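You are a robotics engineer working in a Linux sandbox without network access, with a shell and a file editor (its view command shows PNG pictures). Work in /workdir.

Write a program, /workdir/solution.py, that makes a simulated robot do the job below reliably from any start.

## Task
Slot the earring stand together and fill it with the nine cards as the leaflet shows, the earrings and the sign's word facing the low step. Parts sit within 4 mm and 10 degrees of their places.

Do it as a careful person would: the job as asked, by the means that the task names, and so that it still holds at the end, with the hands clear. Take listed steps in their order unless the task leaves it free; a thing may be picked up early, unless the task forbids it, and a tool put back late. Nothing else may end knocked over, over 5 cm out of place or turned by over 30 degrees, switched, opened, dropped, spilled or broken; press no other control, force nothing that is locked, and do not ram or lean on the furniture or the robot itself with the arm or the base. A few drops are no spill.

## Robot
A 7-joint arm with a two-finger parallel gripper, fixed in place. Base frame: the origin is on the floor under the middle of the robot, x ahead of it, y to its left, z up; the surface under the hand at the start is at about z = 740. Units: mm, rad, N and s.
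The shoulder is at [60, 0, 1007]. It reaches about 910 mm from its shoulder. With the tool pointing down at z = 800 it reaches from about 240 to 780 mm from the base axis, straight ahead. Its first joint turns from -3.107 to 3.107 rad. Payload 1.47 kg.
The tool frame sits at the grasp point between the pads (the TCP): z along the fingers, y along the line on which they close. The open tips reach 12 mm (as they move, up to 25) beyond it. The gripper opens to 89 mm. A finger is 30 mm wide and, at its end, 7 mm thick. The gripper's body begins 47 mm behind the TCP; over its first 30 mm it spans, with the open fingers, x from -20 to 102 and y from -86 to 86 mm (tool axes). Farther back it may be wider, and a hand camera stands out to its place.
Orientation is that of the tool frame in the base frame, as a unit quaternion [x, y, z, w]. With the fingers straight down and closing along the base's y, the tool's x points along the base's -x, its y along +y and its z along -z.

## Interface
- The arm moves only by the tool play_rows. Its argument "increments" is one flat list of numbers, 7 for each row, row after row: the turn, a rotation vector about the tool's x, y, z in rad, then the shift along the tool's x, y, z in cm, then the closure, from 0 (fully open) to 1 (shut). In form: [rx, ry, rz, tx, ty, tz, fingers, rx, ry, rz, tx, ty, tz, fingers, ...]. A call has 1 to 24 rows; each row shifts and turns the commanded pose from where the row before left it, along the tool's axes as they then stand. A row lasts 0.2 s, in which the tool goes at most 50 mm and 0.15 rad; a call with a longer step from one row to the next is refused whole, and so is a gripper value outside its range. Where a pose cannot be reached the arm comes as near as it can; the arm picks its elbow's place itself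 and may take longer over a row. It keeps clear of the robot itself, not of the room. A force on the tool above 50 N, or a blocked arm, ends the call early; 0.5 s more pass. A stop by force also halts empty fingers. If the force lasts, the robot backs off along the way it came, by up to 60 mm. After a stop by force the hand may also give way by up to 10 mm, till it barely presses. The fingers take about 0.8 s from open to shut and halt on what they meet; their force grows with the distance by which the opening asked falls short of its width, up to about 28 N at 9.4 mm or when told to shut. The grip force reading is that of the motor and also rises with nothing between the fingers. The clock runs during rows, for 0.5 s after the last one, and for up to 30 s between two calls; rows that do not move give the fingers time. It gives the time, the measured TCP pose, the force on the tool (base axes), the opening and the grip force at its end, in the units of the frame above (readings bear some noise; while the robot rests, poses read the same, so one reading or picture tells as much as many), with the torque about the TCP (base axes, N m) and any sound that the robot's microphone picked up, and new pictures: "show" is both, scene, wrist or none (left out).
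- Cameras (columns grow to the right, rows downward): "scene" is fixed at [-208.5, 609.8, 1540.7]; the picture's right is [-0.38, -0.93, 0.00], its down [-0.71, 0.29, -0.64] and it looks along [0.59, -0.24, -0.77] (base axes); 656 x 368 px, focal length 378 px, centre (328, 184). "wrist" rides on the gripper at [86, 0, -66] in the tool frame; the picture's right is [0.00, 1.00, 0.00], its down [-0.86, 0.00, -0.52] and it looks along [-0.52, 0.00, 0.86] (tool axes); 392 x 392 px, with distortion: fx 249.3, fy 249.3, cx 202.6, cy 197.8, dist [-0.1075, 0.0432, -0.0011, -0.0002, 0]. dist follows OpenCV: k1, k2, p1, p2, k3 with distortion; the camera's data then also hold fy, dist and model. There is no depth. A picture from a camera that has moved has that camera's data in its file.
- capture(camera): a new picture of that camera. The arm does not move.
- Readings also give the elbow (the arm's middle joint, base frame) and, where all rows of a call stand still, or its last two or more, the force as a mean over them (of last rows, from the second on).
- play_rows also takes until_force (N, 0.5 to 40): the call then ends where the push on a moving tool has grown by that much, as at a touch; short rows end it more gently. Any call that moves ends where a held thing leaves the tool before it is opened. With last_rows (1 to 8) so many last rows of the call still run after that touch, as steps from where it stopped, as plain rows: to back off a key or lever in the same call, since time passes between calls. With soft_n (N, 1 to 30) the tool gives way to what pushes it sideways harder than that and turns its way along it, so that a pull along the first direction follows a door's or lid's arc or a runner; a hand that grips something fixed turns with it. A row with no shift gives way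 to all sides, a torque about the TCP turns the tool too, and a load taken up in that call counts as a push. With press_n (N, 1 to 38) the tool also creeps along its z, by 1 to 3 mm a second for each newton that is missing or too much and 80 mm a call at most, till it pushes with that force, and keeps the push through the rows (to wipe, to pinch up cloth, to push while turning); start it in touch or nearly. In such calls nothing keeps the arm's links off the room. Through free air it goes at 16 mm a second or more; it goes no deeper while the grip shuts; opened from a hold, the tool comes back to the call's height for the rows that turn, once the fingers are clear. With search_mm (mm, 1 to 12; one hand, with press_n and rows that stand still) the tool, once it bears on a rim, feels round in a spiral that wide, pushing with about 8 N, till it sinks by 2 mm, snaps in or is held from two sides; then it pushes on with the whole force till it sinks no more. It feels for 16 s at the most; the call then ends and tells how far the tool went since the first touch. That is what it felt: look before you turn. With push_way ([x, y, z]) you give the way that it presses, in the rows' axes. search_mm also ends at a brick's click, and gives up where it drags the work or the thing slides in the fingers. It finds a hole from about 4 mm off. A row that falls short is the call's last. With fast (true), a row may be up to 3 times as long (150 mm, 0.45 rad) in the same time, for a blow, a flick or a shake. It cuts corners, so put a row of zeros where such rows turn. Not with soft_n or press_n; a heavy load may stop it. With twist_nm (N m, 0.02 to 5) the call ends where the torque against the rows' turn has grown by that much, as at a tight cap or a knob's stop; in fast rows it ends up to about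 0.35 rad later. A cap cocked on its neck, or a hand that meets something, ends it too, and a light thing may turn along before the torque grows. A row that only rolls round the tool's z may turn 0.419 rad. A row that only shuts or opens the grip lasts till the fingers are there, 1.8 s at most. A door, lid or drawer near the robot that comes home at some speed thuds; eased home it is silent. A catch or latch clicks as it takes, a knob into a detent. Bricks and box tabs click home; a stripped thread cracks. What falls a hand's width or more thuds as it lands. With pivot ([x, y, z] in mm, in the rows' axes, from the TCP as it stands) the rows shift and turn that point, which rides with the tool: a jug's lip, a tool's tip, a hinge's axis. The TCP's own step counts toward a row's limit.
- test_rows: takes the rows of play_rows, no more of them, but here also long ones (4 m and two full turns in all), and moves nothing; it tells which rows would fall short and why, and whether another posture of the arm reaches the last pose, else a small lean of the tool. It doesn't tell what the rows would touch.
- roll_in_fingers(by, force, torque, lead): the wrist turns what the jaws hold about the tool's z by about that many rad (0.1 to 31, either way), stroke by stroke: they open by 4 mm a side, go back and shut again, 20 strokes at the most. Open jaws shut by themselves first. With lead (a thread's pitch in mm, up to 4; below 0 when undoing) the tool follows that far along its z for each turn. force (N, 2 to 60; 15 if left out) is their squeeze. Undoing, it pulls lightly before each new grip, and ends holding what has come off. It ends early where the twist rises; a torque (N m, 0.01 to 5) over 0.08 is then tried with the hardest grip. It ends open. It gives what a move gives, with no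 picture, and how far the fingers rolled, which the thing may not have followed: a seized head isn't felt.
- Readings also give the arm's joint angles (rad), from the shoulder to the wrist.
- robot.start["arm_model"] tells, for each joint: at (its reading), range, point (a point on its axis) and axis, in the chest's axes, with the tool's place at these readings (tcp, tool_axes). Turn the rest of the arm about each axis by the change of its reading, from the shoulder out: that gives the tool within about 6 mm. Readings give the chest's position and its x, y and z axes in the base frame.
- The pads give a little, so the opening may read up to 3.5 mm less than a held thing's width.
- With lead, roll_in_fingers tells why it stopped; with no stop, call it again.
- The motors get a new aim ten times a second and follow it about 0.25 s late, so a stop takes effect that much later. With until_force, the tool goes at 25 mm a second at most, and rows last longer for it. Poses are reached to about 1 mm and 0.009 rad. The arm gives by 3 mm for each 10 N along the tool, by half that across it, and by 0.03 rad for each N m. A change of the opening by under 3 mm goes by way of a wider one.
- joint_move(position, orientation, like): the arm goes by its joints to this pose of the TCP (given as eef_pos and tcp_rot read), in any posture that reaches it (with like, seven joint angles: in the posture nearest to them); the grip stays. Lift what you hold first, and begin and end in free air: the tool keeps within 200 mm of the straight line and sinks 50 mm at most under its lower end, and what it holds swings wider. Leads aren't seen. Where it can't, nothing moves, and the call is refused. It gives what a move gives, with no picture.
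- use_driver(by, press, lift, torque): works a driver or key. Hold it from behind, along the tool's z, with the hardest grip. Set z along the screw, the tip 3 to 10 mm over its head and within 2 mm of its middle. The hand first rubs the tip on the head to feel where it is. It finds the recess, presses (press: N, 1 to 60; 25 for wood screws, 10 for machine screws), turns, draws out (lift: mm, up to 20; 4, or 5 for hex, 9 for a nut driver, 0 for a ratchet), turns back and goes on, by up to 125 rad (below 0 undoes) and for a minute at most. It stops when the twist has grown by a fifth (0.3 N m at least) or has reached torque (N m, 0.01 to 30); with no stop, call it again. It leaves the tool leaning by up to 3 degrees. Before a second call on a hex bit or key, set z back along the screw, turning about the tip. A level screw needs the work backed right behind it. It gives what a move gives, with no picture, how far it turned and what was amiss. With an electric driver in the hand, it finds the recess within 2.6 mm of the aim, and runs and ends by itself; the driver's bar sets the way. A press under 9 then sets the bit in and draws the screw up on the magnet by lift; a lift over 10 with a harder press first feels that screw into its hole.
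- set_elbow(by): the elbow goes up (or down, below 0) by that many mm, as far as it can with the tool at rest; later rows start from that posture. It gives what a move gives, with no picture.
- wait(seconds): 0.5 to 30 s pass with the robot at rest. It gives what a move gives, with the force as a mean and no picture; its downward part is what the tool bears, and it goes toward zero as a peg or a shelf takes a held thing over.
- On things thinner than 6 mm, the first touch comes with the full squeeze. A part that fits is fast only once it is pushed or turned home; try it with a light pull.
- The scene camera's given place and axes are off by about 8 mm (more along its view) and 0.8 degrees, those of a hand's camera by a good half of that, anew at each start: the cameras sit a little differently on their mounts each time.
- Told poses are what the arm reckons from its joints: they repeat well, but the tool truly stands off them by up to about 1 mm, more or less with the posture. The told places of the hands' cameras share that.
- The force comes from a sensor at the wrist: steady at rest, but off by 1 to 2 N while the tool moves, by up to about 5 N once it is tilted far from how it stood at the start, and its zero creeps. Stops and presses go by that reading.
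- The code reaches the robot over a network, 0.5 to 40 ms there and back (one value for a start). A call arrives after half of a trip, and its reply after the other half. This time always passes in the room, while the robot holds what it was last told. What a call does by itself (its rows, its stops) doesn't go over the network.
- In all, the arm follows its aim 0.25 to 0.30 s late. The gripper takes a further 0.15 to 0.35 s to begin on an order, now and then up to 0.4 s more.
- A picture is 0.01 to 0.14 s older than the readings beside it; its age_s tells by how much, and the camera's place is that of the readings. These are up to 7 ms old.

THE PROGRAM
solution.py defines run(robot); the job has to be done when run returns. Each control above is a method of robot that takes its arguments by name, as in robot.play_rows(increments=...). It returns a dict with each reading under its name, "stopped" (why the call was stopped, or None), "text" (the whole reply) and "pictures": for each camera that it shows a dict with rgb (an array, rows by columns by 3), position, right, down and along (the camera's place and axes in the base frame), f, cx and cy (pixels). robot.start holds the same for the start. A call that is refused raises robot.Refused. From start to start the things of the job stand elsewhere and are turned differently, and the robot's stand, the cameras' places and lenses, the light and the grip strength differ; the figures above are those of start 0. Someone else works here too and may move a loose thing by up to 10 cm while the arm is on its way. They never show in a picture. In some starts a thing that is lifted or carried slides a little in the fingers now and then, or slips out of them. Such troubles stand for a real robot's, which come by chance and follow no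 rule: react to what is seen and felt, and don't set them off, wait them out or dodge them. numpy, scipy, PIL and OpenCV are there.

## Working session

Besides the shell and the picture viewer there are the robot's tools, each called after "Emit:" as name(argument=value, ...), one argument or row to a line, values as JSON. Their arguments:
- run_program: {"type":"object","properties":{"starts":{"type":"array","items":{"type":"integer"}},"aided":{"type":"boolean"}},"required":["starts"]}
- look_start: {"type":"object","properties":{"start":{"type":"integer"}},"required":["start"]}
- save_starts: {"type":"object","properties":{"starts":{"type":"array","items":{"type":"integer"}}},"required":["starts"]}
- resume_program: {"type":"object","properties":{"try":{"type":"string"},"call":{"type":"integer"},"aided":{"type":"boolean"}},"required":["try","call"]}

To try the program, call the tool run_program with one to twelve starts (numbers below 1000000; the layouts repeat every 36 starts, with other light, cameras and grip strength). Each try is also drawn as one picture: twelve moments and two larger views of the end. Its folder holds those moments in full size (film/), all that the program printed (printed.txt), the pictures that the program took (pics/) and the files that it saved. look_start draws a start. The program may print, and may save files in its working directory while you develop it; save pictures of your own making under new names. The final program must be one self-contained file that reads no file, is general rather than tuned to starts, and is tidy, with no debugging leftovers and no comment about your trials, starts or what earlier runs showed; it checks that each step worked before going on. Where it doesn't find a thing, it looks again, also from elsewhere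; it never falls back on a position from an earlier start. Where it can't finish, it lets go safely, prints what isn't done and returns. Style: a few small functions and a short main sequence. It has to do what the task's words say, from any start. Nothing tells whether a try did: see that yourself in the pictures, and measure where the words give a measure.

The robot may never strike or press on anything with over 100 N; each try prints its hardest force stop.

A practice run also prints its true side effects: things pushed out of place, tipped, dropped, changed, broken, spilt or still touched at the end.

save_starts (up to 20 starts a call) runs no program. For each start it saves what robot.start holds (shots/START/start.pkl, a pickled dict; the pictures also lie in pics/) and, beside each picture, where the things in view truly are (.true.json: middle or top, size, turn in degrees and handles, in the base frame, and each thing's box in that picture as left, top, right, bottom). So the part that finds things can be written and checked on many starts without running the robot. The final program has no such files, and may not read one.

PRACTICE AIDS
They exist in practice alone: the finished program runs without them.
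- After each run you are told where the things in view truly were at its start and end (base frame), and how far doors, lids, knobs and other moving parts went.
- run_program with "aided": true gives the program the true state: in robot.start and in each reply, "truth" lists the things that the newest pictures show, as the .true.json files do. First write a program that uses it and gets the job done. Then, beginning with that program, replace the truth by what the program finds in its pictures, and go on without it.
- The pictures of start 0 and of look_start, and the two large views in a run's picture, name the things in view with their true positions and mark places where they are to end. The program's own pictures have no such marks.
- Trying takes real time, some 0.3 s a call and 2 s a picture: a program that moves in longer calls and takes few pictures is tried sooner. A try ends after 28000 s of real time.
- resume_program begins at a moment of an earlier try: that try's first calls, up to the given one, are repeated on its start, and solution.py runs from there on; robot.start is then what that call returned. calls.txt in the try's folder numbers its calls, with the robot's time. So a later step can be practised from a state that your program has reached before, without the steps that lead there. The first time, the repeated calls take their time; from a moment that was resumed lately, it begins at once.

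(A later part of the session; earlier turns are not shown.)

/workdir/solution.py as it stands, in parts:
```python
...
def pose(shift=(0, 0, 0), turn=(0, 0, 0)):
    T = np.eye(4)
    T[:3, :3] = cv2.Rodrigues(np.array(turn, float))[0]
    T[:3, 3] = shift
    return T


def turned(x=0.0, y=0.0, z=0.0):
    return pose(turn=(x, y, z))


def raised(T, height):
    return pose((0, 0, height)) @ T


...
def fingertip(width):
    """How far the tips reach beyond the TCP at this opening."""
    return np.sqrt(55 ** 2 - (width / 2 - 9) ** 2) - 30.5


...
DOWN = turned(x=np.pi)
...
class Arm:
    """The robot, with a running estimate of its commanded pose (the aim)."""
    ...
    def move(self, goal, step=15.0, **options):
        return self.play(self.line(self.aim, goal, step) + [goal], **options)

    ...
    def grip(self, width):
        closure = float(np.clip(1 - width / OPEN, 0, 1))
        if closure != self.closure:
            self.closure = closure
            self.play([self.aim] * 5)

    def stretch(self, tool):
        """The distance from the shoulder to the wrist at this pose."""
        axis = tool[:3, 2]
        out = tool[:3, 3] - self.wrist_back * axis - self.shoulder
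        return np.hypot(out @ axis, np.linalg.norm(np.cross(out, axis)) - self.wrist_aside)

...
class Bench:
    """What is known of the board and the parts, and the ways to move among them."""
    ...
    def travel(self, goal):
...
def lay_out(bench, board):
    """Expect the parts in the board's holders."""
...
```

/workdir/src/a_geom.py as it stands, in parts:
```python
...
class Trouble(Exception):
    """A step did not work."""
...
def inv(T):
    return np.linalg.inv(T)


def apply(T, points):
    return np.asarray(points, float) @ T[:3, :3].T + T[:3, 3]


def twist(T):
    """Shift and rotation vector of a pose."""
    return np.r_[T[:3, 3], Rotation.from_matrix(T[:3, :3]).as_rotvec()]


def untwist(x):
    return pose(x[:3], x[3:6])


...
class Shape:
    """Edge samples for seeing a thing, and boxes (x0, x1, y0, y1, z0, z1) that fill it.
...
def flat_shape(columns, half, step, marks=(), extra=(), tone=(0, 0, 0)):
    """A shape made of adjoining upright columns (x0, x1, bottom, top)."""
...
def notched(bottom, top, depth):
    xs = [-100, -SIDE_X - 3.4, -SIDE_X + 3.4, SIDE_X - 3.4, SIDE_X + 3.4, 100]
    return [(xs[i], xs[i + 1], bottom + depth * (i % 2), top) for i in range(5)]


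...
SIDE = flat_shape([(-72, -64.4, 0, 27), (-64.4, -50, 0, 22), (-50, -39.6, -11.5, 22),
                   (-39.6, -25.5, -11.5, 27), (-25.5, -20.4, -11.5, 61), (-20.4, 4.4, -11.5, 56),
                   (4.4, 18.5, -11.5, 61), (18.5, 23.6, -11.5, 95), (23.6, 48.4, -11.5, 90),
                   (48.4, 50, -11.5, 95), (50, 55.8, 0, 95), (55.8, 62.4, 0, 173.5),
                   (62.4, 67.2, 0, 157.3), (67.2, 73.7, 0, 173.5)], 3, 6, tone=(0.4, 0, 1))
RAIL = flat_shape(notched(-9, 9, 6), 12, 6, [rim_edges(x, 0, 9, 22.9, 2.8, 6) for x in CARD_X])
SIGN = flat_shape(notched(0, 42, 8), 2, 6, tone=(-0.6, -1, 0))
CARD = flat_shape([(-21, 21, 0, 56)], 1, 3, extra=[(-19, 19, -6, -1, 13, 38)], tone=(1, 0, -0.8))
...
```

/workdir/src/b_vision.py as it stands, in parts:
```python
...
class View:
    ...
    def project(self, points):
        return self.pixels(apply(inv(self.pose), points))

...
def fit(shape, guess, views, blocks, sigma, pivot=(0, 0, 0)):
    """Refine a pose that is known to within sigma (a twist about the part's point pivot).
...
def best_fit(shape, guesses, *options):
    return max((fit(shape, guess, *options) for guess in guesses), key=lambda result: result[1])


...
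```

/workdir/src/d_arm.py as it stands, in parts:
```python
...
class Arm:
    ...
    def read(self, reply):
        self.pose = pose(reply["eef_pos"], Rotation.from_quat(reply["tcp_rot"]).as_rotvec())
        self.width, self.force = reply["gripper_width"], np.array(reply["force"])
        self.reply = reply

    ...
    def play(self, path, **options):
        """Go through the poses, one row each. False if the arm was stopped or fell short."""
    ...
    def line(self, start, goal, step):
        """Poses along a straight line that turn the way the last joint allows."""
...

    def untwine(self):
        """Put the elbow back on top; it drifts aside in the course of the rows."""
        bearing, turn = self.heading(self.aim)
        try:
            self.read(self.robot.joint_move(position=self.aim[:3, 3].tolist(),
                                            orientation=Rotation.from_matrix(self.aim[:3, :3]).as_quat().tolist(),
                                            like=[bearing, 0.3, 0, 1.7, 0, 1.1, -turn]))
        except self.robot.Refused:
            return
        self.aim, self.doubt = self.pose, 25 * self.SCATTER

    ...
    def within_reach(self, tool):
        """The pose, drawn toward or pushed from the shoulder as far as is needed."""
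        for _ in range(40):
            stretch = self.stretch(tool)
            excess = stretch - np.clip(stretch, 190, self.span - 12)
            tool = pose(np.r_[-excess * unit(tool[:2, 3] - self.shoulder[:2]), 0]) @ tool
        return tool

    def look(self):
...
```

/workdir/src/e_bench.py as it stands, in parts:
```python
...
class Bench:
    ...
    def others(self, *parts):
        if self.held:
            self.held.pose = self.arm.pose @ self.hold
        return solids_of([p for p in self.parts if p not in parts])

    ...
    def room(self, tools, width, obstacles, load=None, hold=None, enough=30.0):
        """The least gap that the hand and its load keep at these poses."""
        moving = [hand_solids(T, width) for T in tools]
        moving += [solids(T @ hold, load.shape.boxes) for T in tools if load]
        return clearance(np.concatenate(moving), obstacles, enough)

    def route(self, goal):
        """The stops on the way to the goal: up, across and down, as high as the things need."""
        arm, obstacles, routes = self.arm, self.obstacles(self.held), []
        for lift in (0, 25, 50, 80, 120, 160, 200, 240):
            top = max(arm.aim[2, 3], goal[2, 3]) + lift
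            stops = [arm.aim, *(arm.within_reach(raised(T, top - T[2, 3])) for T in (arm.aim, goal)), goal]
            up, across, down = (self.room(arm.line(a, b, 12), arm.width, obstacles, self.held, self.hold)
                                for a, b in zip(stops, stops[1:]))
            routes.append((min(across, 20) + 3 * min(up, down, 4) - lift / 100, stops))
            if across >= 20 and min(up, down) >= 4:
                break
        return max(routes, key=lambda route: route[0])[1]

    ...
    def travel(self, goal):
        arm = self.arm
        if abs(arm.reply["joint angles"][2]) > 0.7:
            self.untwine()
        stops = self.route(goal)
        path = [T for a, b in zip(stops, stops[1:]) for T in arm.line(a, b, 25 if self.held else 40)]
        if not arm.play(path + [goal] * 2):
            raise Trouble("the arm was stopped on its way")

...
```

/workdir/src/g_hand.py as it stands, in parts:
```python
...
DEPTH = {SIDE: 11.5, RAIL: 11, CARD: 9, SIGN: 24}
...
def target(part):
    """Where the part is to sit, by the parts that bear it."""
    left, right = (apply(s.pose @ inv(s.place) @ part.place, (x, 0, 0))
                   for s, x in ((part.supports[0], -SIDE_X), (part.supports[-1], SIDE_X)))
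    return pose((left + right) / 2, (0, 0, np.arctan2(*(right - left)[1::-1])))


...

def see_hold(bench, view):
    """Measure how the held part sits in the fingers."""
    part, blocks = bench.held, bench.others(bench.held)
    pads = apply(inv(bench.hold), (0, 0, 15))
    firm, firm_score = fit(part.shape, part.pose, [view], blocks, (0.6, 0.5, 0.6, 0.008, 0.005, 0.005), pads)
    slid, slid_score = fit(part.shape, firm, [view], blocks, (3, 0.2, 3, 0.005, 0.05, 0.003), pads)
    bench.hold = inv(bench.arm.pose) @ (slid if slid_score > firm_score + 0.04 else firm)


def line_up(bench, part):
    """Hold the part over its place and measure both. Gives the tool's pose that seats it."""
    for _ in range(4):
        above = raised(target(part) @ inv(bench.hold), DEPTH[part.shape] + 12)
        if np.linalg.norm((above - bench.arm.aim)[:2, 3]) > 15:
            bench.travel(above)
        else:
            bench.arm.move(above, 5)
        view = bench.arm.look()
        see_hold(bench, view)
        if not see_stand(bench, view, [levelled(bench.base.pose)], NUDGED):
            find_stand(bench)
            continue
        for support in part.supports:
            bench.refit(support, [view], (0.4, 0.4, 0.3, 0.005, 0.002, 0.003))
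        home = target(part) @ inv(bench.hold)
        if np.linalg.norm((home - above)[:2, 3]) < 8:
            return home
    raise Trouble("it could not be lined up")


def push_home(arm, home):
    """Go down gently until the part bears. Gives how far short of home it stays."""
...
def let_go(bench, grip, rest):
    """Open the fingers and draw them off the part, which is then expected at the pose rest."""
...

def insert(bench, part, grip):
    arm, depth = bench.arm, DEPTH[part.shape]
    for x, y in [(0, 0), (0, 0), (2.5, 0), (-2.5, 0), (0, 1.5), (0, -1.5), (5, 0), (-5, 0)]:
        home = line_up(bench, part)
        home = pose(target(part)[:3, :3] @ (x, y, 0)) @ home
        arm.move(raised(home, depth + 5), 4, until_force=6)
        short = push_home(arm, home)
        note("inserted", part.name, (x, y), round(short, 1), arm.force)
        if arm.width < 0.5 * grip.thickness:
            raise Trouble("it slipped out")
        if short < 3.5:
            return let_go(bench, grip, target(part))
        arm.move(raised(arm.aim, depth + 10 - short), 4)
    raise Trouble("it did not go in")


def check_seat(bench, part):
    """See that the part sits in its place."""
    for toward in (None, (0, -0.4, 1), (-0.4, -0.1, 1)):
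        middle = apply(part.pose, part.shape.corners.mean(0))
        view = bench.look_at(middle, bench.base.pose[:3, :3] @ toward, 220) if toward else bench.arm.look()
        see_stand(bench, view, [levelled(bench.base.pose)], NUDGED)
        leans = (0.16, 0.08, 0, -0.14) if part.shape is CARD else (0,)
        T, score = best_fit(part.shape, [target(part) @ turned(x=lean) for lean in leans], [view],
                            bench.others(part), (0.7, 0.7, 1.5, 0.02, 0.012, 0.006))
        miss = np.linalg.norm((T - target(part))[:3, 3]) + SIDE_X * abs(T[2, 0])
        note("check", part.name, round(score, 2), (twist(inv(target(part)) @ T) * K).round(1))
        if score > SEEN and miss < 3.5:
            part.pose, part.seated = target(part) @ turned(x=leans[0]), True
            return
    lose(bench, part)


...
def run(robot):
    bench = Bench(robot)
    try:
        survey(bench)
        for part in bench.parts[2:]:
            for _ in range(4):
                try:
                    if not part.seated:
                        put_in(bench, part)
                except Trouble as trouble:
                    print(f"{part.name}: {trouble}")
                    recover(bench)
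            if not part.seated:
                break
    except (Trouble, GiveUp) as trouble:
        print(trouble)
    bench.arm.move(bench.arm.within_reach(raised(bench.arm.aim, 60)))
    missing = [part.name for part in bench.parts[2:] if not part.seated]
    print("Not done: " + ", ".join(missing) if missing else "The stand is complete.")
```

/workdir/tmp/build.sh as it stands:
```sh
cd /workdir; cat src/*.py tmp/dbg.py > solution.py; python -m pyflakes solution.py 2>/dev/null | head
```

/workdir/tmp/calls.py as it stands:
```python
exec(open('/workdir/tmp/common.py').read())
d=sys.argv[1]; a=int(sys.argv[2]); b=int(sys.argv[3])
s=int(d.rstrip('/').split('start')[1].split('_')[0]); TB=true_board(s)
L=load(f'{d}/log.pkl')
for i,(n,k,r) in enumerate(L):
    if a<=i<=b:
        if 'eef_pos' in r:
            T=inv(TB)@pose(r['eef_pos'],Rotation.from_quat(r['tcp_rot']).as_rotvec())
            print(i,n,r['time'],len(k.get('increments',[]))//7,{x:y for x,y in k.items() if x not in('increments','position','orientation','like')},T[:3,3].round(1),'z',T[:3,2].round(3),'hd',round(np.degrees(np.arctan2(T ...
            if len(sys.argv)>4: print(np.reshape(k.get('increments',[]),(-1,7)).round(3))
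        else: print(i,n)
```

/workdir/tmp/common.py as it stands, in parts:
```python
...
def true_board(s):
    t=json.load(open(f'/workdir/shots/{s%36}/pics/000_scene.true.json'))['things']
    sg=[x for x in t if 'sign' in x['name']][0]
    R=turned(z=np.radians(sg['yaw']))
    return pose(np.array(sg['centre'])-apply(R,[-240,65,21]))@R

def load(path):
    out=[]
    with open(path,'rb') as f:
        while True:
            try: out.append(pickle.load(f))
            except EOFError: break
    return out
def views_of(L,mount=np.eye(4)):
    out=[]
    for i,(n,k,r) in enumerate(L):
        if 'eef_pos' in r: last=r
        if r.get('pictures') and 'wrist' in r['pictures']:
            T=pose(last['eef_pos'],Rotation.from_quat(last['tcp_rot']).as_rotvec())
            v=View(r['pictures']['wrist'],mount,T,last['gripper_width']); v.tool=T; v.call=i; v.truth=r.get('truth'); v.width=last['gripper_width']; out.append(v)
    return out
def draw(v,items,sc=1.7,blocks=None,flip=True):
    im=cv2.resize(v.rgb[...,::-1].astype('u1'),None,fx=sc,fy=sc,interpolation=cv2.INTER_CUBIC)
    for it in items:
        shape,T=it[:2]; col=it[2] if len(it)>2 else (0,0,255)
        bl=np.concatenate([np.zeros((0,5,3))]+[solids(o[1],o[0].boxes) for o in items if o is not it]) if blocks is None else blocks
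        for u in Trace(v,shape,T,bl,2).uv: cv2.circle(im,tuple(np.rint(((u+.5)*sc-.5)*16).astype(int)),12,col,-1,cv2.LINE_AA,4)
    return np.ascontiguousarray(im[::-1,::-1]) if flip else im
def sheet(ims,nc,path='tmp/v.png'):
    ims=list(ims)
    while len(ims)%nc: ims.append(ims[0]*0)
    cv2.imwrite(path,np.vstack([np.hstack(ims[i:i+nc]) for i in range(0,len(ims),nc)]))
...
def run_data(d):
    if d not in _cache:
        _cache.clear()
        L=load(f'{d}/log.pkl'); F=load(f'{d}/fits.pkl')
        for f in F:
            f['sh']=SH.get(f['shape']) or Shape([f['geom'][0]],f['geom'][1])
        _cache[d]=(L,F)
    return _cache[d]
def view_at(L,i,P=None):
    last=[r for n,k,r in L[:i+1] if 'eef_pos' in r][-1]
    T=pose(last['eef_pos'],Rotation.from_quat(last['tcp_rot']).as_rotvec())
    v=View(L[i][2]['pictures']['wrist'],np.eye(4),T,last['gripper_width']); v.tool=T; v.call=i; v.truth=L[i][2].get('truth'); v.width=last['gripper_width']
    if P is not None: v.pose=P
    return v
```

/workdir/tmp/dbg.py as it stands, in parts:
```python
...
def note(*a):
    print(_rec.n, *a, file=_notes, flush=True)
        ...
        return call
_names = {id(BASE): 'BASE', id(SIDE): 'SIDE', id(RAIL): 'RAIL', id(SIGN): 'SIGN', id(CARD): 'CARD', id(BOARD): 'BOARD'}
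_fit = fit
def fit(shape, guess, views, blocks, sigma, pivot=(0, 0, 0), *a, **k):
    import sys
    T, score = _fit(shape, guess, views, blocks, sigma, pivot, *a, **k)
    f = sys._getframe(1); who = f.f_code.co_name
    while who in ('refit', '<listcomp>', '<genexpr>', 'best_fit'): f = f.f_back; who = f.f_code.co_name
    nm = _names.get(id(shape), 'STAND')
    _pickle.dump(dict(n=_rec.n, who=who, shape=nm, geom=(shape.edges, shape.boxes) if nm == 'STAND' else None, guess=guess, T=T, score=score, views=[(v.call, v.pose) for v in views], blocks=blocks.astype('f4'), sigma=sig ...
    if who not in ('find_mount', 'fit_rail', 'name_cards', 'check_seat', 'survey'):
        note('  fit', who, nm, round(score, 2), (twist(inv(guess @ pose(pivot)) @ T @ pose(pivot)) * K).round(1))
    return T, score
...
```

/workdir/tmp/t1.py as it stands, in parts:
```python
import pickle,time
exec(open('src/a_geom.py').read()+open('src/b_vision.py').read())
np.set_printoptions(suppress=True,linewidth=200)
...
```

View /workdir/tmp/v.png

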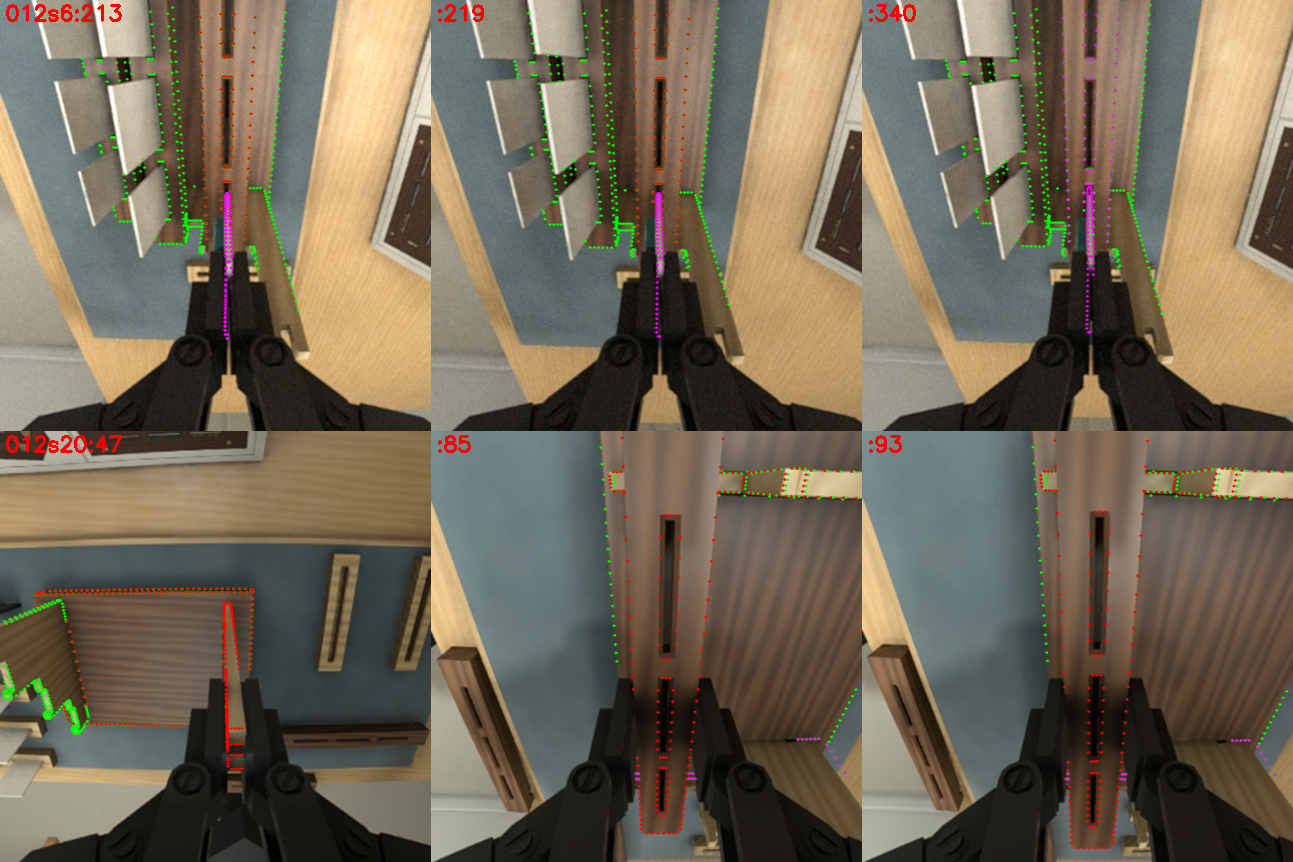

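```bash
cd /workdir && python tmp/calls.py runs/012_start20 226 229 | cut -c1-190; python tmp/calls.py runs/012_start17 183 186 | cut -c1-190; cat > tmp/t13.py <<'EOF'
exec(open('tmp/common.py').read())
ims=[]
for d,name,first in (('runs/012_start20','red drop',229),('runs/012_start17','yellow drop',186)):
    s=int(d.split('start')[1]); TB=true_board(s); L=load(d+'/log.pkl')
    vs=[v for v in views_of(L) if v.call>first]
    x=[x for v in vs for x in v.truth if name in x['name']][0]; print(x,apply(inv(TB),x['centre']))
    for v in (vs[0],vs[1],vs[-1]):
        u=v.project([x['centre']])[0]
        im=cv2.getRectSubPix(v.rgb[...,::-1].astype('u1'),(130,130),tuple(map(float,u)))
        ims.append(cv2.resize(im,None,fx=3,fy=3,interpolation=cv2.INTER_CUBIC))
sheet(ims,3)
EOF
python tmp/t13.py
```

```text
226 play_rows 418.9 5 {} [-187.6 -104.2   70.7] z [-0.001  0.138 -0.99 ] hd 179.7 F [0.2, 0.0, 0.0] M [0.04, -0.03, 0.0] w 2.1 24.1 
227 play_rows 420.8 7 {'until_force': 15} [-187.2 -103.8   91. ] z [-0.002  0.137 -0.991] hd 179.7 F [-0.3, -0.3, -0.1] M [0.07, -0.04, 0.0] w 2.1 23.8 
228 play_rows 423.6 19 {} [-54.  -51.4 187.5] z [ 0.004  0.069 -0.998] hd 179.9 F [2.0, -0.8, -0.3] M [0.09, 0.18, 0.02] w 0.0 22.8 stopped in row 12: the held thing left the tool; the comma
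229 play_rows 425.4 6 {} [-55.2 -51.9 233. ] z [ 0.001  0.065 -0.998] hd -180.0 F [0.0, -0.4, -0.1] M [0.07, -0.01, 0.0] w 0.0 22.7 
183 play_rows 379.7 5 {} [-187.7 -160.1   70.6] z [-0.005  0.151 -0.988] hd -179.8 F [0.9, 0.0, 0.5] M [0.14, 0.03, 0.01] w 2.1 24.4 
184 play_rows 381.7 7 {'until_force': 15} [-187.2 -160.    90.8] z [-0.006  0.149 -0.989] hd -179.8 F [0.6, -0.1, 0.3] M [0.0, 0.11, 0.03] w 2.1 25.0 
185 play_rows 383.9 23 {} [-186.7 -159.2  240.4] z [-0.005  0.158 -0.987] hd -179.7 F [1.0, -0.9, 1.1] M [0.12, 0.14, 0.05] w 0.0 22.9 stopped in row 9: the held thing left the tool; the com
186 play_rows 385.7 6 {} [-186.3 -159.   284.4] z [-0.008  0.154 -0.988] hd -179.7 F [0.1, -0.5, 0.3] M [0.08, 0.03, 0.03] w 0.0 22.8 
{'name': 'red drop earring card', 'centre': [194.0, 594.0, 773.0], 'size': [42.0, 8.0, 56.0], 'yaw': -109.0, 'tilt': 86, 'foot_top_z': [766.0, 779.0]} [-128.27712857  -58.03657993   21.        ]
{'name': 'yellow drop earring card', 'centre': [94.0, 436.0, 751.0], 'size': [42.0, 8.0, 56.0], 'yaw': -45.0, 'tilt': 117, 'foot_top_z': [735.0, 767.0]} [-186.96699141 -190.26554801   -1.        ]
```

View /workdir/tmp/v.png

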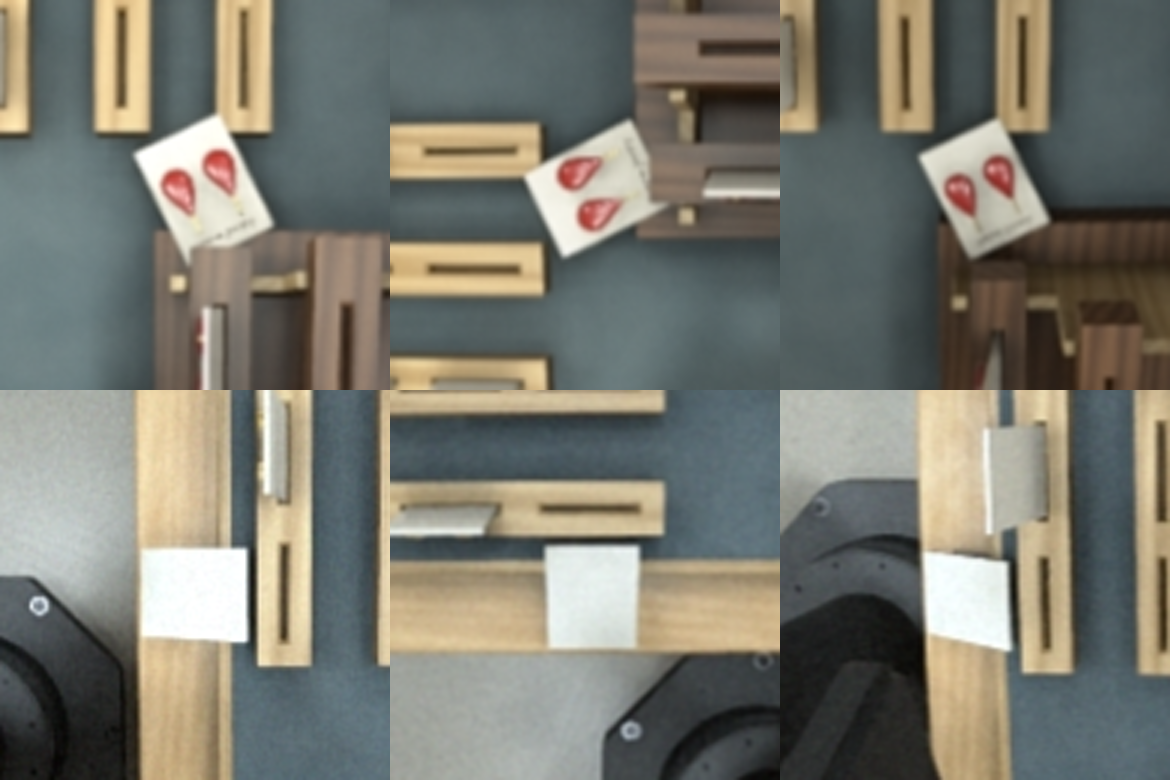

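```bash
cd /workdir && python tmp/calls.py runs/012_start24 126 128 | cut -c1-200; python - <<'EOF'
exec(open('/workdir/tmp/common.py').read())
L=load('runs/012_start24/log.pkl'); print(L[127][2]['text'][:900])
class R: pass
r=R(); r.start=L[0][2]; a=Arm(r); a.read(L[127][2]); print(a.span-a.stretch(a.pose))
EOF
cat > tmp/x1.py <<'EOF'

def true_board(robot):
    sg = [x for x in robot.start['truth'] if 'sign' in x['name']][0]
    R = turned(z=np.radians(sg['yaw']))
    return pose(np.array(sg['centre']) - apply(R, [-240, 65, 21])) @ R

def run(robot):
    b = Bench(robot); arm = b.arm; B = true_board(robot); lay_out(b, B); b.base.pose = raised(B, 18)
    for card, ask in zip(b.cards, (41.5, 41, 40, 38.5, 36, 0)):
        arm.grip(50)
        T = card.pose @ pose((0, 0, 42), (0, 0, np.pi / 2)) @ DOWN @ pose((0, 0, -fingertip(42)))
        b.travel(T @ pose((0, 0, -30)))
        arm.move(T, 4, until_force=5)
        arm.grip(ask)
        r = robot.capture(camera='wrist')
        c = apply(card.pose, (0, 0, 28))
        x = min(r['truth'], key=lambda x: np.linalg.norm(x['centre'] - c))
        print(x['name'], ask, arm.width, arm.reply['gripper_force'], arm.force, [l for l in arm.reply['text'].split('\n') if 'heard' in l])
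        arm.grip(50)
        arm.move(T @ pose((0, 0, -40)))
EOF
cat src/*.py tmp/x1.py > solution.py
```

```text
126 play_rows 274.9 5 {} [384.5  35.7 128.5] z [-0.003  0.057 -0.998] hd -179.3 F [0.1, -0.3, -0.6] M [0.05, 0.01, 0.0] w 36.4 0.1 
127 play_rows 279.4 24 {} [393.7  25.8 128. ] z [ 0.157 -0.179 -0.971] hd 68.7 F [-0.2, -0.3, -0.7] M [0.02, -0.02, 0.01] w 36.4 0.1 
128 play_rows 281.4 7 {} [381.8   7.4 173. ] z [ 0.159 -0.178 -0.971] hd 68.7 F [0.0, -0.5, -0.5] M [0.04, 0.01, -0.01] w 36.4 0.0 
time: 279.4
eef_pos: [728.4, 178.2, 880.0]
tcp_rot: [0.97, 0.21, -0.033, 0.115]
force: [-0.2, -0.3, -0.7]
moment: [0.02, -0.02, 0.01]
gripper_width: 36.4
gripper_force: 0.1
joint angles: [0.325, 1.243, 0.103, 0.335, -0.318, 1.663, -0.077]
elbow: [336.9, 98.8, 1051.9]
out of reach, approached as far as the arm can: row 20 (row 20: the arm is stretched; short by 2.0 mm and 0.105 rad)
joints allow a turn about the tool's z of: [3.142, -2.967]
chest position: [-0.0, 0.1, 1007.0]
chest axes: [[1.0, 0.0, 0.0], [0.0, 1.0, 0.0], [0.0, 0.0, 1.0]]
0.7025775092272397
```

Emit:
run_program(
  starts=[15],
  aided=true,
)

```text
start 15: the program ran to its end; ended at 65 s after 38 calls; force stops 0; side effects: none; picture: runs/013_start15/film.png
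truly, at the start (base frame, mm): stepped side middle [540.0, 334.0, 847.0], turned -45.0 degrees; stepped side middle [603.0, 271.0, 847.0], turned -45.0 degrees; slotted rail middle [421.0, 152.0, 761.0], turned -45.0 degrees; red disc earring card middle [113.0, 544.0, 786.0], turned -45.0 degrees; teal disc earring card middle [195.0, 539.0, 786.0], turned -45.0 degrees; yellow disc earring card middle [30.0, 549.0, 786.0], turned -45.0 degrees; slotted rail middle [459.0, 190.0, 761.0], turned -45.0 degrees; teal drop earring card middle [107.0, 626.0, 786.0], turned -45.0 degrees; yellow drop earring card middle [117.0, 461.0, 786.0], turned -45.0 degrees; red drop earring card middle [156.0, 500.0, 786.0], turned -45.0 degrees; slotted rail middle [497.0, 228.0, 761.0], turned -45.0 degrees; yellow bar earring card middle [74.0, 505.0, 786.0], turned -45.0 degrees; red bar earring card middle [69.0, 588.0, 786.0], turned -45.0 degrees; teal bar earring card middle [151.0, 583.0, 786.0], turned -45.0 degrees; earrings sign middle [237.0, 654.0, 773.0], turned -45.0 degrees; earring stand base middle [361.0, 438.0, 761.0], turned -45.0 degrees
truly, at the end (base frame, mm): stepped side middle [540.0, 334.0, 847.0], turned -45.0 degrees; stepped side middle [603.0, 271.0, 847.0], turned -45.0 degrees; slotted rail middle [421.0, 152.0, 761.0], turned -45.0 degrees; red disc earring card middle [112.0, 543.0, 785.0], turned -45.0 degrees; teal disc earring card middle [195.0, 538.0, 785.0], turned -45.0 degrees; yellow disc earring card middle [29.0, 548.0, 785.0], turned -45.0 degrees; slotted rail middle [459.0, 190.0, 761.0], turned -45.0 degrees; teal drop earring card middle [107.0, 626.0, 785.0], turned -45.0 degrees; yellow drop earring card middle [117.0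, 460.0, 785.0], turned -45.0 degrees; red drop earring card middle [156.0, 499.0, 785.0], turned -45.0 degrees; slotted rail middle [497.0, 228.0, 761.0], turned -45.0 degrees; yellow bar earring card middle [73.0, 504.0, 785.0], turned -45.0 degrees; red bar earring card middle [68.0, 587.0, 785.0], turned -45.0 degrees; teal bar earring card middle [151.0, 582.0, 785.0], turned -45.0 degrees; earrings sign middle [237.0, 654.0, 773.0], turned -45.0 degrees; earring stand board middle [343.0, 421.0, 753.0], turned -45.0 degrees
yellow disc earring card 41.5 42.2 2.5 [0.  0.  0.2] []
yellow bar earring card 41 42.2 3.1 [-0.2  0.4  0.3] []
yellow drop earring card 40 42.2 5.5 [-0.2  0.1  0.6] []
red bar earring card 38.5 42.2 7.3 [-0.7  0.2  0.8] []
red disc earring card 36 42.2 16.1 [-0.5  0.9  0.6] []
red drop earring card 0 42.2 28.0 [-0.3  0.3  0.3] []
```

```bash
cd /workdir && cat > tmp/t14.py <<'EOF'
exec(open('tmp/common.py').read())
def across(shape):
    return Shape([shape.edges[abs(shape.edges[:,1,1])>0.9]],shape.boxes,shape.tone)
rng=np.random.default_rng(0); ims=[]
for d in sorted(glob.glob('runs/012_*')+glob.glob('runs/011_*')):
    L,F=run_data(d); last=-99
    for f in F:
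        if f['who']=='see_hold' and f['shape']=='SIDE' and f['sigma'][0]<1 and f['n']>last+9:
            last=f['n']; v=view_at(L,*f['views'][0]); S=across(SIDE); J=pose(f['pivot']); row=[]
            if len(ims)<4 and d[-2:] in('20','t6'): ims.append(draw(v,[(S,f['guess'])],2.6,f['blocks'],False)[300:900,400:660])
            for k in range(4):
                e=np.zeros(6) if k==0 else np.array([rng.normal()*1,0,rng.uniform(0,6),0,rng.normal()*0.06,0])
                G=f['guess']@J@untwist(e)@inv(J)
                T0,s0=fit(S,G,[v],f['blocks'],(0.5,0.05,0.5,0.0005,0.004,0.0005),f['pivot'])
                T1,s1=fit(S,G,[v],f['blocks'],(1,0.05,4,0.0005,0.06,0.0005),f['pivot'])
                m=twist(inv(f['guess'])@T1)
                row.append('%.2f %.2f [%4.1f %4.1f %4.1f]'%(s0,s1,m[0],m[2],m[4]*57.3))
            print(d[5:],f['n'],' | '.join(row))
sheet(ims,4)
EOF
python tmp/t14.py
```

```text
011_start0 34 0.41 0.60 [11.5 -7.5 -4.2] | 0.36 0.60 [11.5 -7.3 -4.2] | 0.32 0.58 [ 1.5  5.4 -0.5] | 0.25 0.57 [13.2  1.5 -4.4]
011_start0 47 0.54 0.57 [-0.6  0.8  0.3] | 0.23 0.55 [-0.9  0.3  0.3] | 0.31 0.42 [ 9.8 -10.1 -4.2] | 0.36 0.57 [-0.7  0.7  0.3]
011_start13 34 0.47 0.58 [10.1 -6.0 -3.8] | 0.32 0.58 [10.2 -5.2 -3.6] | 0.40 0.59 [10.3 -4.0 -3.3] | 0.02 0.59 [10.3 -4.5 -3.4]
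011_start13 47 0.40 0.54 [11.3 -6.4 -4.2] | 0.13 0.53 [11.1 -7.3 -4.3] | 0.31 0.53 [11.2 -7.4 -4.4] | 0.17 0.54 [11.4 -5.6 -4.0]
011_start22 36 0.47 0.56 [16.2 -8.9 -6.1] | 0.36 0.56 [16.0 -9.7 -6.3] | 0.31 0.54 [ 0.4  1.6  0.5] | 0.45 0.55 [16.4 -7.3 -5.7]
011_start22 49 0.45 0.56 [17.2 -8.8 -6.5] | 0.28 0.49 [-2.0 -3.5  0.6] | 0.28 0.52 [ 0.1  2.8  0.8] | 0.32 0.46 [-0.5 -0.4 -0.2]
011_start8 32 0.51 0.74 [18.7 -9.1 -7.1] | 0.36 0.76 [18.6 -10.1 -7.5] | 0.26 0.72 [18.8 -8.4 -6.9] | 0.30 0.63 [ 1.9  5.3 -0.6]
011_start8 45 0.50 0.76 [18.1 -8.6 -6.9] | 0.40 0.76 [18.0 -8.9 -7.0] | 0.34 0.69 [18.2 -7.4 -6.4] | 0.35 0.74 [12.9 -8.8 -5.8]
012_start1 36 0.56 0.54 [ 0.4 -0.3  0.1] | 0.25 0.54 [ 0.7  0.4  0.2] | 0.14 0.53 [ 0.1 -0.6 -0.2] | 0.23 0.57 [ 0.7  0.3 -0.1]
012_start1 49 0.63 0.64 [ 0.3  0.6 -0.0] | 0.52 0.54 [ 8.3 -2.4 -2.7] | 0.22 0.63 [ 0.1  0.3 -0.0] | 0.33 0.63 [ 0.8  1.4 -0.1]
012_start14 32 0.59 0.60 [-0.2  0.7  0.2] | 0.34 0.61 [-0.0  1.0  0.2] | 0.36 0.59 [-0.4  0.3  0.2] | 0.34 0.61 [ 0.2  1.4  0.2]
012_start14 45 0.52 0.52 [-0.2 -0.2  0.1] | 0.13 0.50 [-0.4 -0.6 -0.1] | 0.33 0.51 [-0.2 -0.2  0.1] | 0.22 0.50 [-0.6 -1.1  0.1]
012_start17 36 0.46 0.53 [16.9 -8.2 -6.5] | 0.28 0.62 [16.7 -10.2 -7.2] | 0.34 0.52 [16.9 -8.0 -6.4] | 0.44 0.51 [17.0 -7.6 -6.3]
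012_start17 49 0.47 0.53 [12.5 -6.5 -4.7] | 0.34 0.52 [12.5 -5.8 -4.5] | 0.38 0.49 [-0.1  1.0  0.4] | 0.18 0.53 [12.4 -7.5 -5.1]
012_start20 34 0.44 0.52 [ 9.9 -6.1 -3.6] | 0.31 0.54 [ 1.2  4.0 -1.0] | 0.18 0.55 [ 1.3  4.6 -0.8] | 0.33 0.53 [10.0 -4.9 -3.4]
012_start20 47 0.41 0.63 [13.0  2.4 -5.0] | 0.28 0.61 [13.1  4.3 -4.5] | 0.30 0.63 [12.7  0.3 -5.6] | 0.32 0.62 [13.1  3.3 -4.8]
012_start20 61 0.37 0.55 [11.6 -7.0 -4.2] | 0.21 0.57 [11.9 -5.9 -4.0] | 0.18 0.54 [11.6 -7.3 -4.2] | 0.16 0.55 [11.7 -7.0 -4.2]
012_start24 50 0.57 0.62 [16.2  1.6 -6.2] | 0.35 0.62 [13.5  1.3 -5.6] | 0.35 0.60 [13.7  2.4 -5.3] | 0.29 0.63 [13.3  0.2 -5.9]
012_start24 63 0.60 0.61 [ 0.2  0.1  0.0] | 0.41 0.60 [ 0.0 -0.3  0.0] | 0.38 0.45 [ 9.8 -4.9 -3.3] | 0.17 0.60 [ 1.0  1.3  0.0]
012_start31 32 0.48 0.55 [11.9 -7.3 -4.4] | 0.15 0.55 [14.2 -7.9 -5.1] | 0.33 0.56 [14.5 -6.4 -4.8] | 0.31 0.56 [14.4 -6.8 -4.9]
012_start31 45 0.58 0.59 [-0.1  0.2  0.2] | 0.10 0.59 [-0.1  0.3  0.2] | 0.14 0.59 [-0.0  0.4  0.2] | 0.27 0.58 [-0.2  0.0  0.2]
012_start6 36 0.48 0.66 [15.6 -2.1 -5.9] | 0.22 0.67 [15.5 -2.9 -6.1] | 0.31 0.63 [15.7 -1.1 -5.7] | 0.03 0.59 [15.8 -0.2 -5.5]
012_start6 49 0.57 0.59 [-0.3  0.5  0.2] | 0.14 0.59 [-0.3  0.5  0.2] | 0.34 0.58 [-0.5  0.2  0.2] | 0.14 0.58 [-0.1  0.9  0.2]
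012_start9 36 0.50 0.56 [ 0.7  0.5  0.0] | 0.45 0.39 [11.1 -8.8 -4.2] | 0.41 0.57 [ 0.7  0.5 -0.2] | 0.32 0.55 [ 1.5  2.2  0.1]
012_start9 49 0.61 0.62 [ 0.5  0.6 -0.0] | 0.26 0.62 [ 0.7  0.9 -0.0] | 0.21 0.61 [ 0.4  0.3 -0.0] | 0.38 0.62 [ 0.7  0.8 -0.0]
```

View /workdir/tmp/v.png

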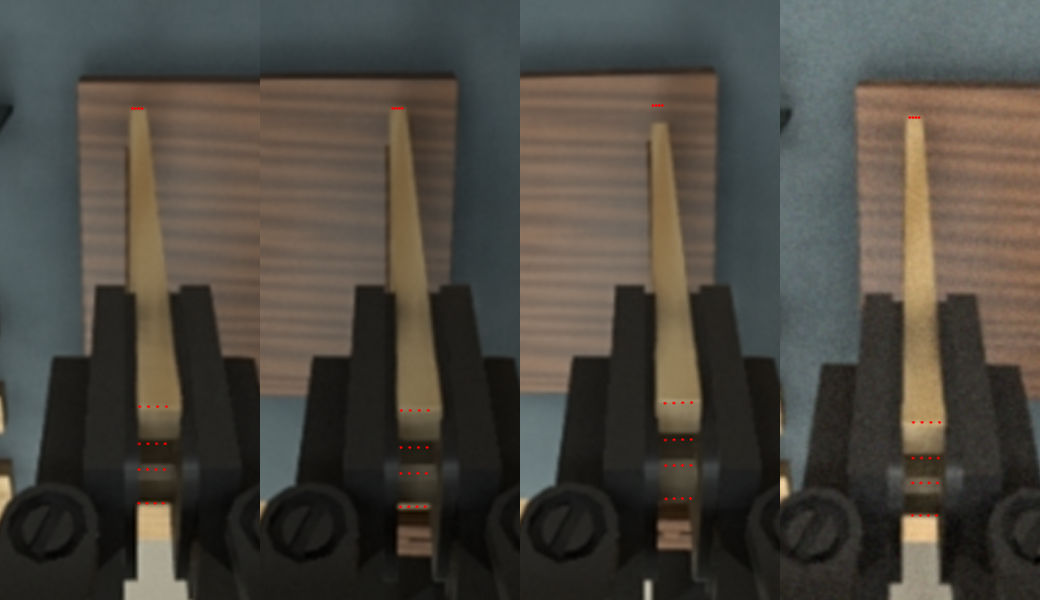

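```bash
cd /workdir && cat > tmp/t14.py <<'EOF'
exec(open('tmp/common.py').read())
rng=np.random.default_rng(0)
cases=[]
for d in sorted(glob.glob('runs/012_*')+glob.glob('runs/011_*')):
    L,F=run_data(d); last=-99
    for f in F:
        if f['who']=='see_hold' and f['shape']=='SIDE' and f['sigma'][0]<1 and f['n']>last+9:
            last=f['n']; cases.append((d,f,view_at(L,*f['views'][0])))
for top in (15,25,40):
  S=Shape([SIDE.edges[SIDE.edges[:,0,2]<top]],SIDE.boxes,SIDE.tone); row=[]
  for d,f,v in cases:
    J=pose(f['pivot']); r=[]
    for k in range(3):
        e=np.zeros(6) if k==0 else np.array([0,0,0,0,rng.normal()*0.04,0])
        G=f['guess']@J@untwist(e)@inv(J)
        T1,s1=fit(S,G,[v],f['blocks'],(0.3,0.5,0.3,0.001,0.04,0.001),f['pivot'])
        m=twist(inv(f['guess'])@T1); r.append('%.0f'%m[0])
    row.append(','.join(r)+'(%.2f)'%s1)
  print(top,' '.join(row))
EOF
python tmp/t14.py
```

```text
15 0,0,0(0.75) -1,-1,-1(0.78) 11,11,11(0.37) 12,0,0(0.49) 13,13,13(0.56) -0,14,-0(0.74) -0,15,-0(0.69) -0,14,-0(0.66) 11,11,11(0.39) 0,-3,-6(0.00) -0,-0,9(0.38) 9,9,9(0.37) -1,-1,-1(0.62) 13,13,13(0.39) 0,10,0(0.67) 11,11,11(0.50) 12,12,12(0.44) 0,12,12(0.37) 10,10,10(0.38) 1,1,1(0.61) 0,12,-0(0.61) 1,0,12(0.20) 9,9,9(0.38) 11,1,-12(0.00) -0,-11,-8(0.00)
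25 0,0,12(0.47) -1,-1,-1(0.81) 11,11,0(0.59) 12,12,12(0.27) 13,13,13(0.45) -0,14,14(0.48) -0,-0,-0(0.74) -0,-0,-0(0.72) 1,1,11(0.28) 0,-0,0(0.77) -0,-0,-0(0.69) -0,-0,-0(0.64) -1,-1,13(0.27) 13,13,-0(0.66) 0,0,-0(0.69) 0,0,11(0.40) 12,12,12(0.52) 0,12,0(0.67) 0,0,0(0.77) 1,15,1(0.67) 0,0,-0(0.68) 1,1,1(0.64) -0,-0,-0(0.73) 1,1,1(0.78) 0,1,0(0.64)
40 0,0,0(0.80) -1,-1,-1(0.82) 11,0,11(0.28) 0,12,0(0.61) 13,13,0(0.76) -0,14,-0(0.54) -0,-0,-0(0.77) -0,-0,-0(0.77) 0,0,0(0.79) 0,0,-0(0.83) -0,-0,-0(0.73) -0,-0,-0(0.69) -1,-1,-1(0.75) -0,13,-0(0.71) 0,10,10(0.37) 0,11,0(0.70) -7,-7,-7(0.62) 12,12,0(0.71) 0,0,0(0.82) 1,15,1(0.70) -0,-0,-0(0.78) 1,1,15(0.22) -0,-0,-0(0.76) 0,12,0(0.78) 0,0,0(0.68)
```

```bash
cd /workdir && cat > tmp/t14.py <<'EOF'
exec(open('tmp/common.py').read())
rng=np.random.default_rng(0)
cases=[]
for d in sorted(glob.glob('runs/012_*')+glob.glob('runs/011_*')):
    L,F=run_data(d); last=-99
    for f in F:
        if f['who']=='see_hold' and f['shape'] in('SIDE','RAIL') and f['sigma'][0]<1 and f['n']>last+9:
            last=f['n']; cases.append((d,f,view_at(L,*f['views'][0])))
FOOT=Shape([SIDE.edges[SIDE.edges[:,0,2]<45]],SIDE.boxes,SIDE.tone)
for nm,S,sg in (('SIDE',FOOT,(0.3,0.3,0.3,0.001,0.008,0.001)),('RAIL',RAIL,(1,0.4,1.5,0.004,0.008,0.003))):
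  row=[]; t=time.time()
  for d,f,v in cases:
    if f['shape']!=nm: continue
    J=pose(f['pivot']); r=[]
    for k in range(2):
        e=np.zeros(6) if k==0 else np.array([0,0,rng.uniform(0,4),0,rng.normal()*0.04,0])
        G=f['guess']@J@untwist(e)@inv(J)
        R=[fit(S,G@J@turned(y=a)@inv(J),[v],f['blocks'],sg,f['pivot'])+(a,) for a in np.arange(-6,7)*0.02]
        T1,s1,_=max(R,key=lambda r:r[1]-0.05*(abs(r[2])>0))
        m=twist(inv(f['guess'])@T1); r.append('%.0f'%m[0] if nm=='SIDE' else '%.0f/%.0f/%.1f'%(m[0],m[2],m[4]*57))
    row.append(','.join(r)+'(%.2f)'%s1)
  print(nm,' '.join(row),(time.time()-t)/len(row)/2)
EOF
python tmp/t14.py
```

```text
SIDE 0,1(0.81) -1,-1(0.82) 0,1(0.64) 0,1(0.62) 0,1(0.76) 3,0(0.78) -0,1(0.78) -0,1(0.77) 0,1(0.79) 0,0(0.82) -0,-0(0.70) -0,0(0.59) -0,0(0.73) -0,2(0.68) 0,0(0.67) 0,1(0.71) -7,-7(0.62) 0,1(0.68) 0,1(0.81) 1,2(0.70) -0,1(0.78) 0,1(0.69) -0,0(0.77) 0,1(0.82) 0,0(0.70) 0.23255940437316894
RAIL -1/0/-0.1,-1/0/-0.1(0.68) 1/0/-0.1,1/0/0.2(0.67) 0/-1/-0.1,0/-0/0.1(0.67) -0/-1/-0.0,-0/-1/-0.1(0.55) 0/-0/0.1,1/-0/-0.1(0.58) 0/-0/0.1,0/-0/0.1(0.57) -0/-0/0.0,-0/0/-0.3(0.57) -1/0/0.0,-1/0/-0.1(0.64) -0/-0/-0.0,-0/-0/-0.1(0.65) 0/0/0.0,0/0/-0.1(0.67) -0/-0/-0.0,-0/0/0.3(0.68) -0/-2/1.5,-0/-2/1.7(0.73) -0/-0/0.1,-0/-0/0.3(0.63) -0/0/0.2,-0/0/0.2(0.71) -0/0/-0.1,-0/0/0.2(0.66) -0/-0/-0.1,-0/0/0.0(0.62) -0/0/0.2,-0/-0/-0.1(0.65) -0/0/0.1,-0/0/0.0(0.67) -0/-0/0.0,-0/0/0.7(0.62) -1/-0/0.1,-1/-0/0.1(0.71) -0/-0/-0.0,-0/-0/0.0(0.70) 0/0/0.1,0/0/0.1(0.57) -0/-0/-3.4,-0/0/-3.2(0.62) -0/-0/-4.5,-0/-0/-4.4(0.64) -0/-1/-0.0,-0/-1/-0.2(0.62) -0/0/-0.0,-0/0/0.0(0.63) -1/-0/0.1,-1/0/0.1(0.60) -0/-2/-0.1,-0/-2/-0.2(0.59) 0/-0/-0.1,0/-0/-0.2(0.61) -1/-0/0.2,-1/-1/0.3(0.69) 0/-0/-0.0,0/-0/0.1(0.64) 0/-0/-0.1,0/-0/-0.1(0.58) 1/-0/0.1,1/0/0.4(0.56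) 0/-0/-0.0,0/0/-0.0(0.61) 1/-0/0.1,0/-0/0.4(0.66) 0/-0/-0.0,0/-0/-0.0(0.75) 0/-1/0.0,0/0/2.0(0.58) 0.4138133364754754
```

```bash
cd /workdir && python - <<'EOF'
s=open('src/g_hand.py').read()
a=s.index('def see_hold'); b=s.index('def line_up')
s=s[:a]+'''def see_hold(bench, view):
    """Measure how far a held rail or side has slid or swung. Cards and the sign show too little."""
    part = bench.held
    if part.shape in (RAIL, SIDE):
        shape, sigma = (RAIL, (1, 0.4, 1.5, 0.003, 0.008, 0.003)) if part.shape is RAIL else \\
            (SIDE_FOOT, (0.3, 0.2, 0.3, 0.001, 0.008, 0.001))
        pads = pose(apply(inv(bench.hold), (0, 0, 15)))
        options = [view], bench.others(part), sigma, pads[:3, 3]
        firm, firm_score = fit(shape, part.pose, *options)
        swings = [part.pose @ pads @ turned(y=0.02 * k) @ inv(pads) for k in range(-6, 7)]
        slid, slid_score = best_fit(shape, swings, *options)
        note("hold", part.name, round(firm_score, 2), round(slid_score, 2), (twist(inv(part.pose) @ (slid if slid_score > firm_score + 0.1 else firm)) * K).round(1))
        bench.hold = inv(bench.arm.pose) @ (slid if slid_score > firm_score + 0.1 else firm)


'''+s[b:]
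a=s.index('def insert('); b=s.index('def check_seat')
s=s[:a]+'''def insert(bench, part, grip):
    """Feel the part into its slot. It is in when it sinks to its home, or well below the rim."""
    arm, depth = bench.arm, DEPTH[part.shape]
    rim = depth
    for x, y in [(0, 0), (0, 0), (2.5, 0), (-2.5, 0), (0, 2), (0, -2), (5, 0), (-5, 0), (0, 0)]:
        home = line_up(bench, part)
        home = pose(target(part)[:3, :3] @ (x, y, 0)) @ home
        arm.move(raised(home, depth + 5), 4, until_force=6)
        short = push_home(arm, home)
        note("inserted", part.name, (x, y), round(short, 1), arm.force)
        if arm.width < 0.5 * grip.thickness:
            raise Trouble("it slipped out")
        if part.shape is CARD:
            rim = max(rim, short)
        if short < rim - depth + 4:
            return let_go(bench, grip, target(part))
        arm.move(raised(arm.aim, max(rim - short, 0) + 10), 4)
    raise Trouble("it did not go in")


'''+s[b:]
s=s.replace('''            if not part.seated:
                break
    except (Trouble, GiveUp) as trouble:''','''                except GiveUp as trouble:
                    print(f"{part.name}: {trouble}")
                    break
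            if not part.seated and part.shape in (SIDE, RAIL):
                break
    except (Trouble, GiveUp) as trouble:''')
open('src/g_hand.py','w').write(s)
s=open('src/a_geom.py').read()
s=s.replace('''RAIL = flat_shape(notched(-9''','''SIDE_FOOT = Shape([SIDE.edges[SIDE.edges[:, 0, 2] < 45]], SIDE.boxes, SIDE.tone)
RAIL = flat_shape(notched(-9''')
open('src/a_geom.py','w').write(s)
s=open('src/e_bench.py').read()
a=s.index('    def route('); b=s.index('    def untwine')
s=s[:a]+'''    def route(self, goal, step):
        """The poses on the way to the goal: up, across and down, as high as the things need."""
        arm, obstacles, routes = self.arm, self.obstacles(self.held), []
        for lift in (0, 12, 25, 50, 80, 120, 160, 200, 240):
            top = max(arm.aim[2, 3], goal[2, 3]) + lift
            first, last = (arm.within_reach(raised(T, top - T[2, 3])) for T in (arm.aim, goal))
            legs = [[arm.line(arm.aim, first, s), [arm.within_reach(T) for T in arm.line(first, last, s)],
                     arm.line(last, goal, s)] for s in (10, step)]
            up, across, down = (self.room(leg, arm.width, obstacles, self.held, self.hold, 10) for leg in legs[0])
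            routes.append((across + 2 * min(up, down, 3) - lift / 25, sum((leg + leg[-1:] for leg in legs[1]), [])))
            if across >= 10 and min(up, down) >= 3:
                break
        return max(routes, key=lambda route: route[0])[1]

'''+s[b:]
s=s.replace('''        stops = self.route(goal)
        path = [T for a, b in zip(stops, stops[1:]) for T in arm.line(a, b, 25 if self.held else 40)]
        if not arm.play(path + [goal] * 2):''','''        if not arm.play(self.route(goal, 25 if self.held else 35) + [goal]):''')
open('src/e_bench.py','w').write(s)
s=open('src/d_arm.py').read()
s=s.replace('''            excess = stretch - np.clip(stretch, 190, self.span - 12)
''','''            excess = stretch - np.clip(stretch, 190, self.span - 12)
            if abs(excess) < 0.1:
                break
''')
open('src/d_arm.py','w').write(s)
s=open('tmp/dbg.py').read()
s=s.replace("'check_seat', 'survey'):","'check_seat', 'survey', 'see_hold'):").replace("_names = {","_names = {id(SIDE_FOOT): 'SIDE', ")
open('tmp/dbg.py','w').write(s)
EOF
cat > tmp/sum.sh <<'EOF'
# short summary of the runs given
for d in "$@"; do echo "== $d"; grep -E "TROUBLE|#" $d/notes.txt | grep -v "push on the tool" | cut -c1-170 | head -8
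grep "inserted" $d/notes.txt | awk '{for(i=1;i<=NF;i++) if($i ~ /\)$/) {v=$(i+1)}; if (v>2.2) print}' | cut -c1-100 | head -6
grep " hold " $d/notes.txt | awk '$6>$5+0.1' | cut -c1-100 | head -4
grep " check " $d/notes.txt | sed 's/\[/ /' | awk '{for(i=1;i<=NF;i++) if($i ~ /^0\.[0-9]+$/) {v=$i; break}; if (v<0.53) print}' | cut -c1-100 | head -4
done
EOF
sh tmp/build.sh
```

```text
(no output)
```

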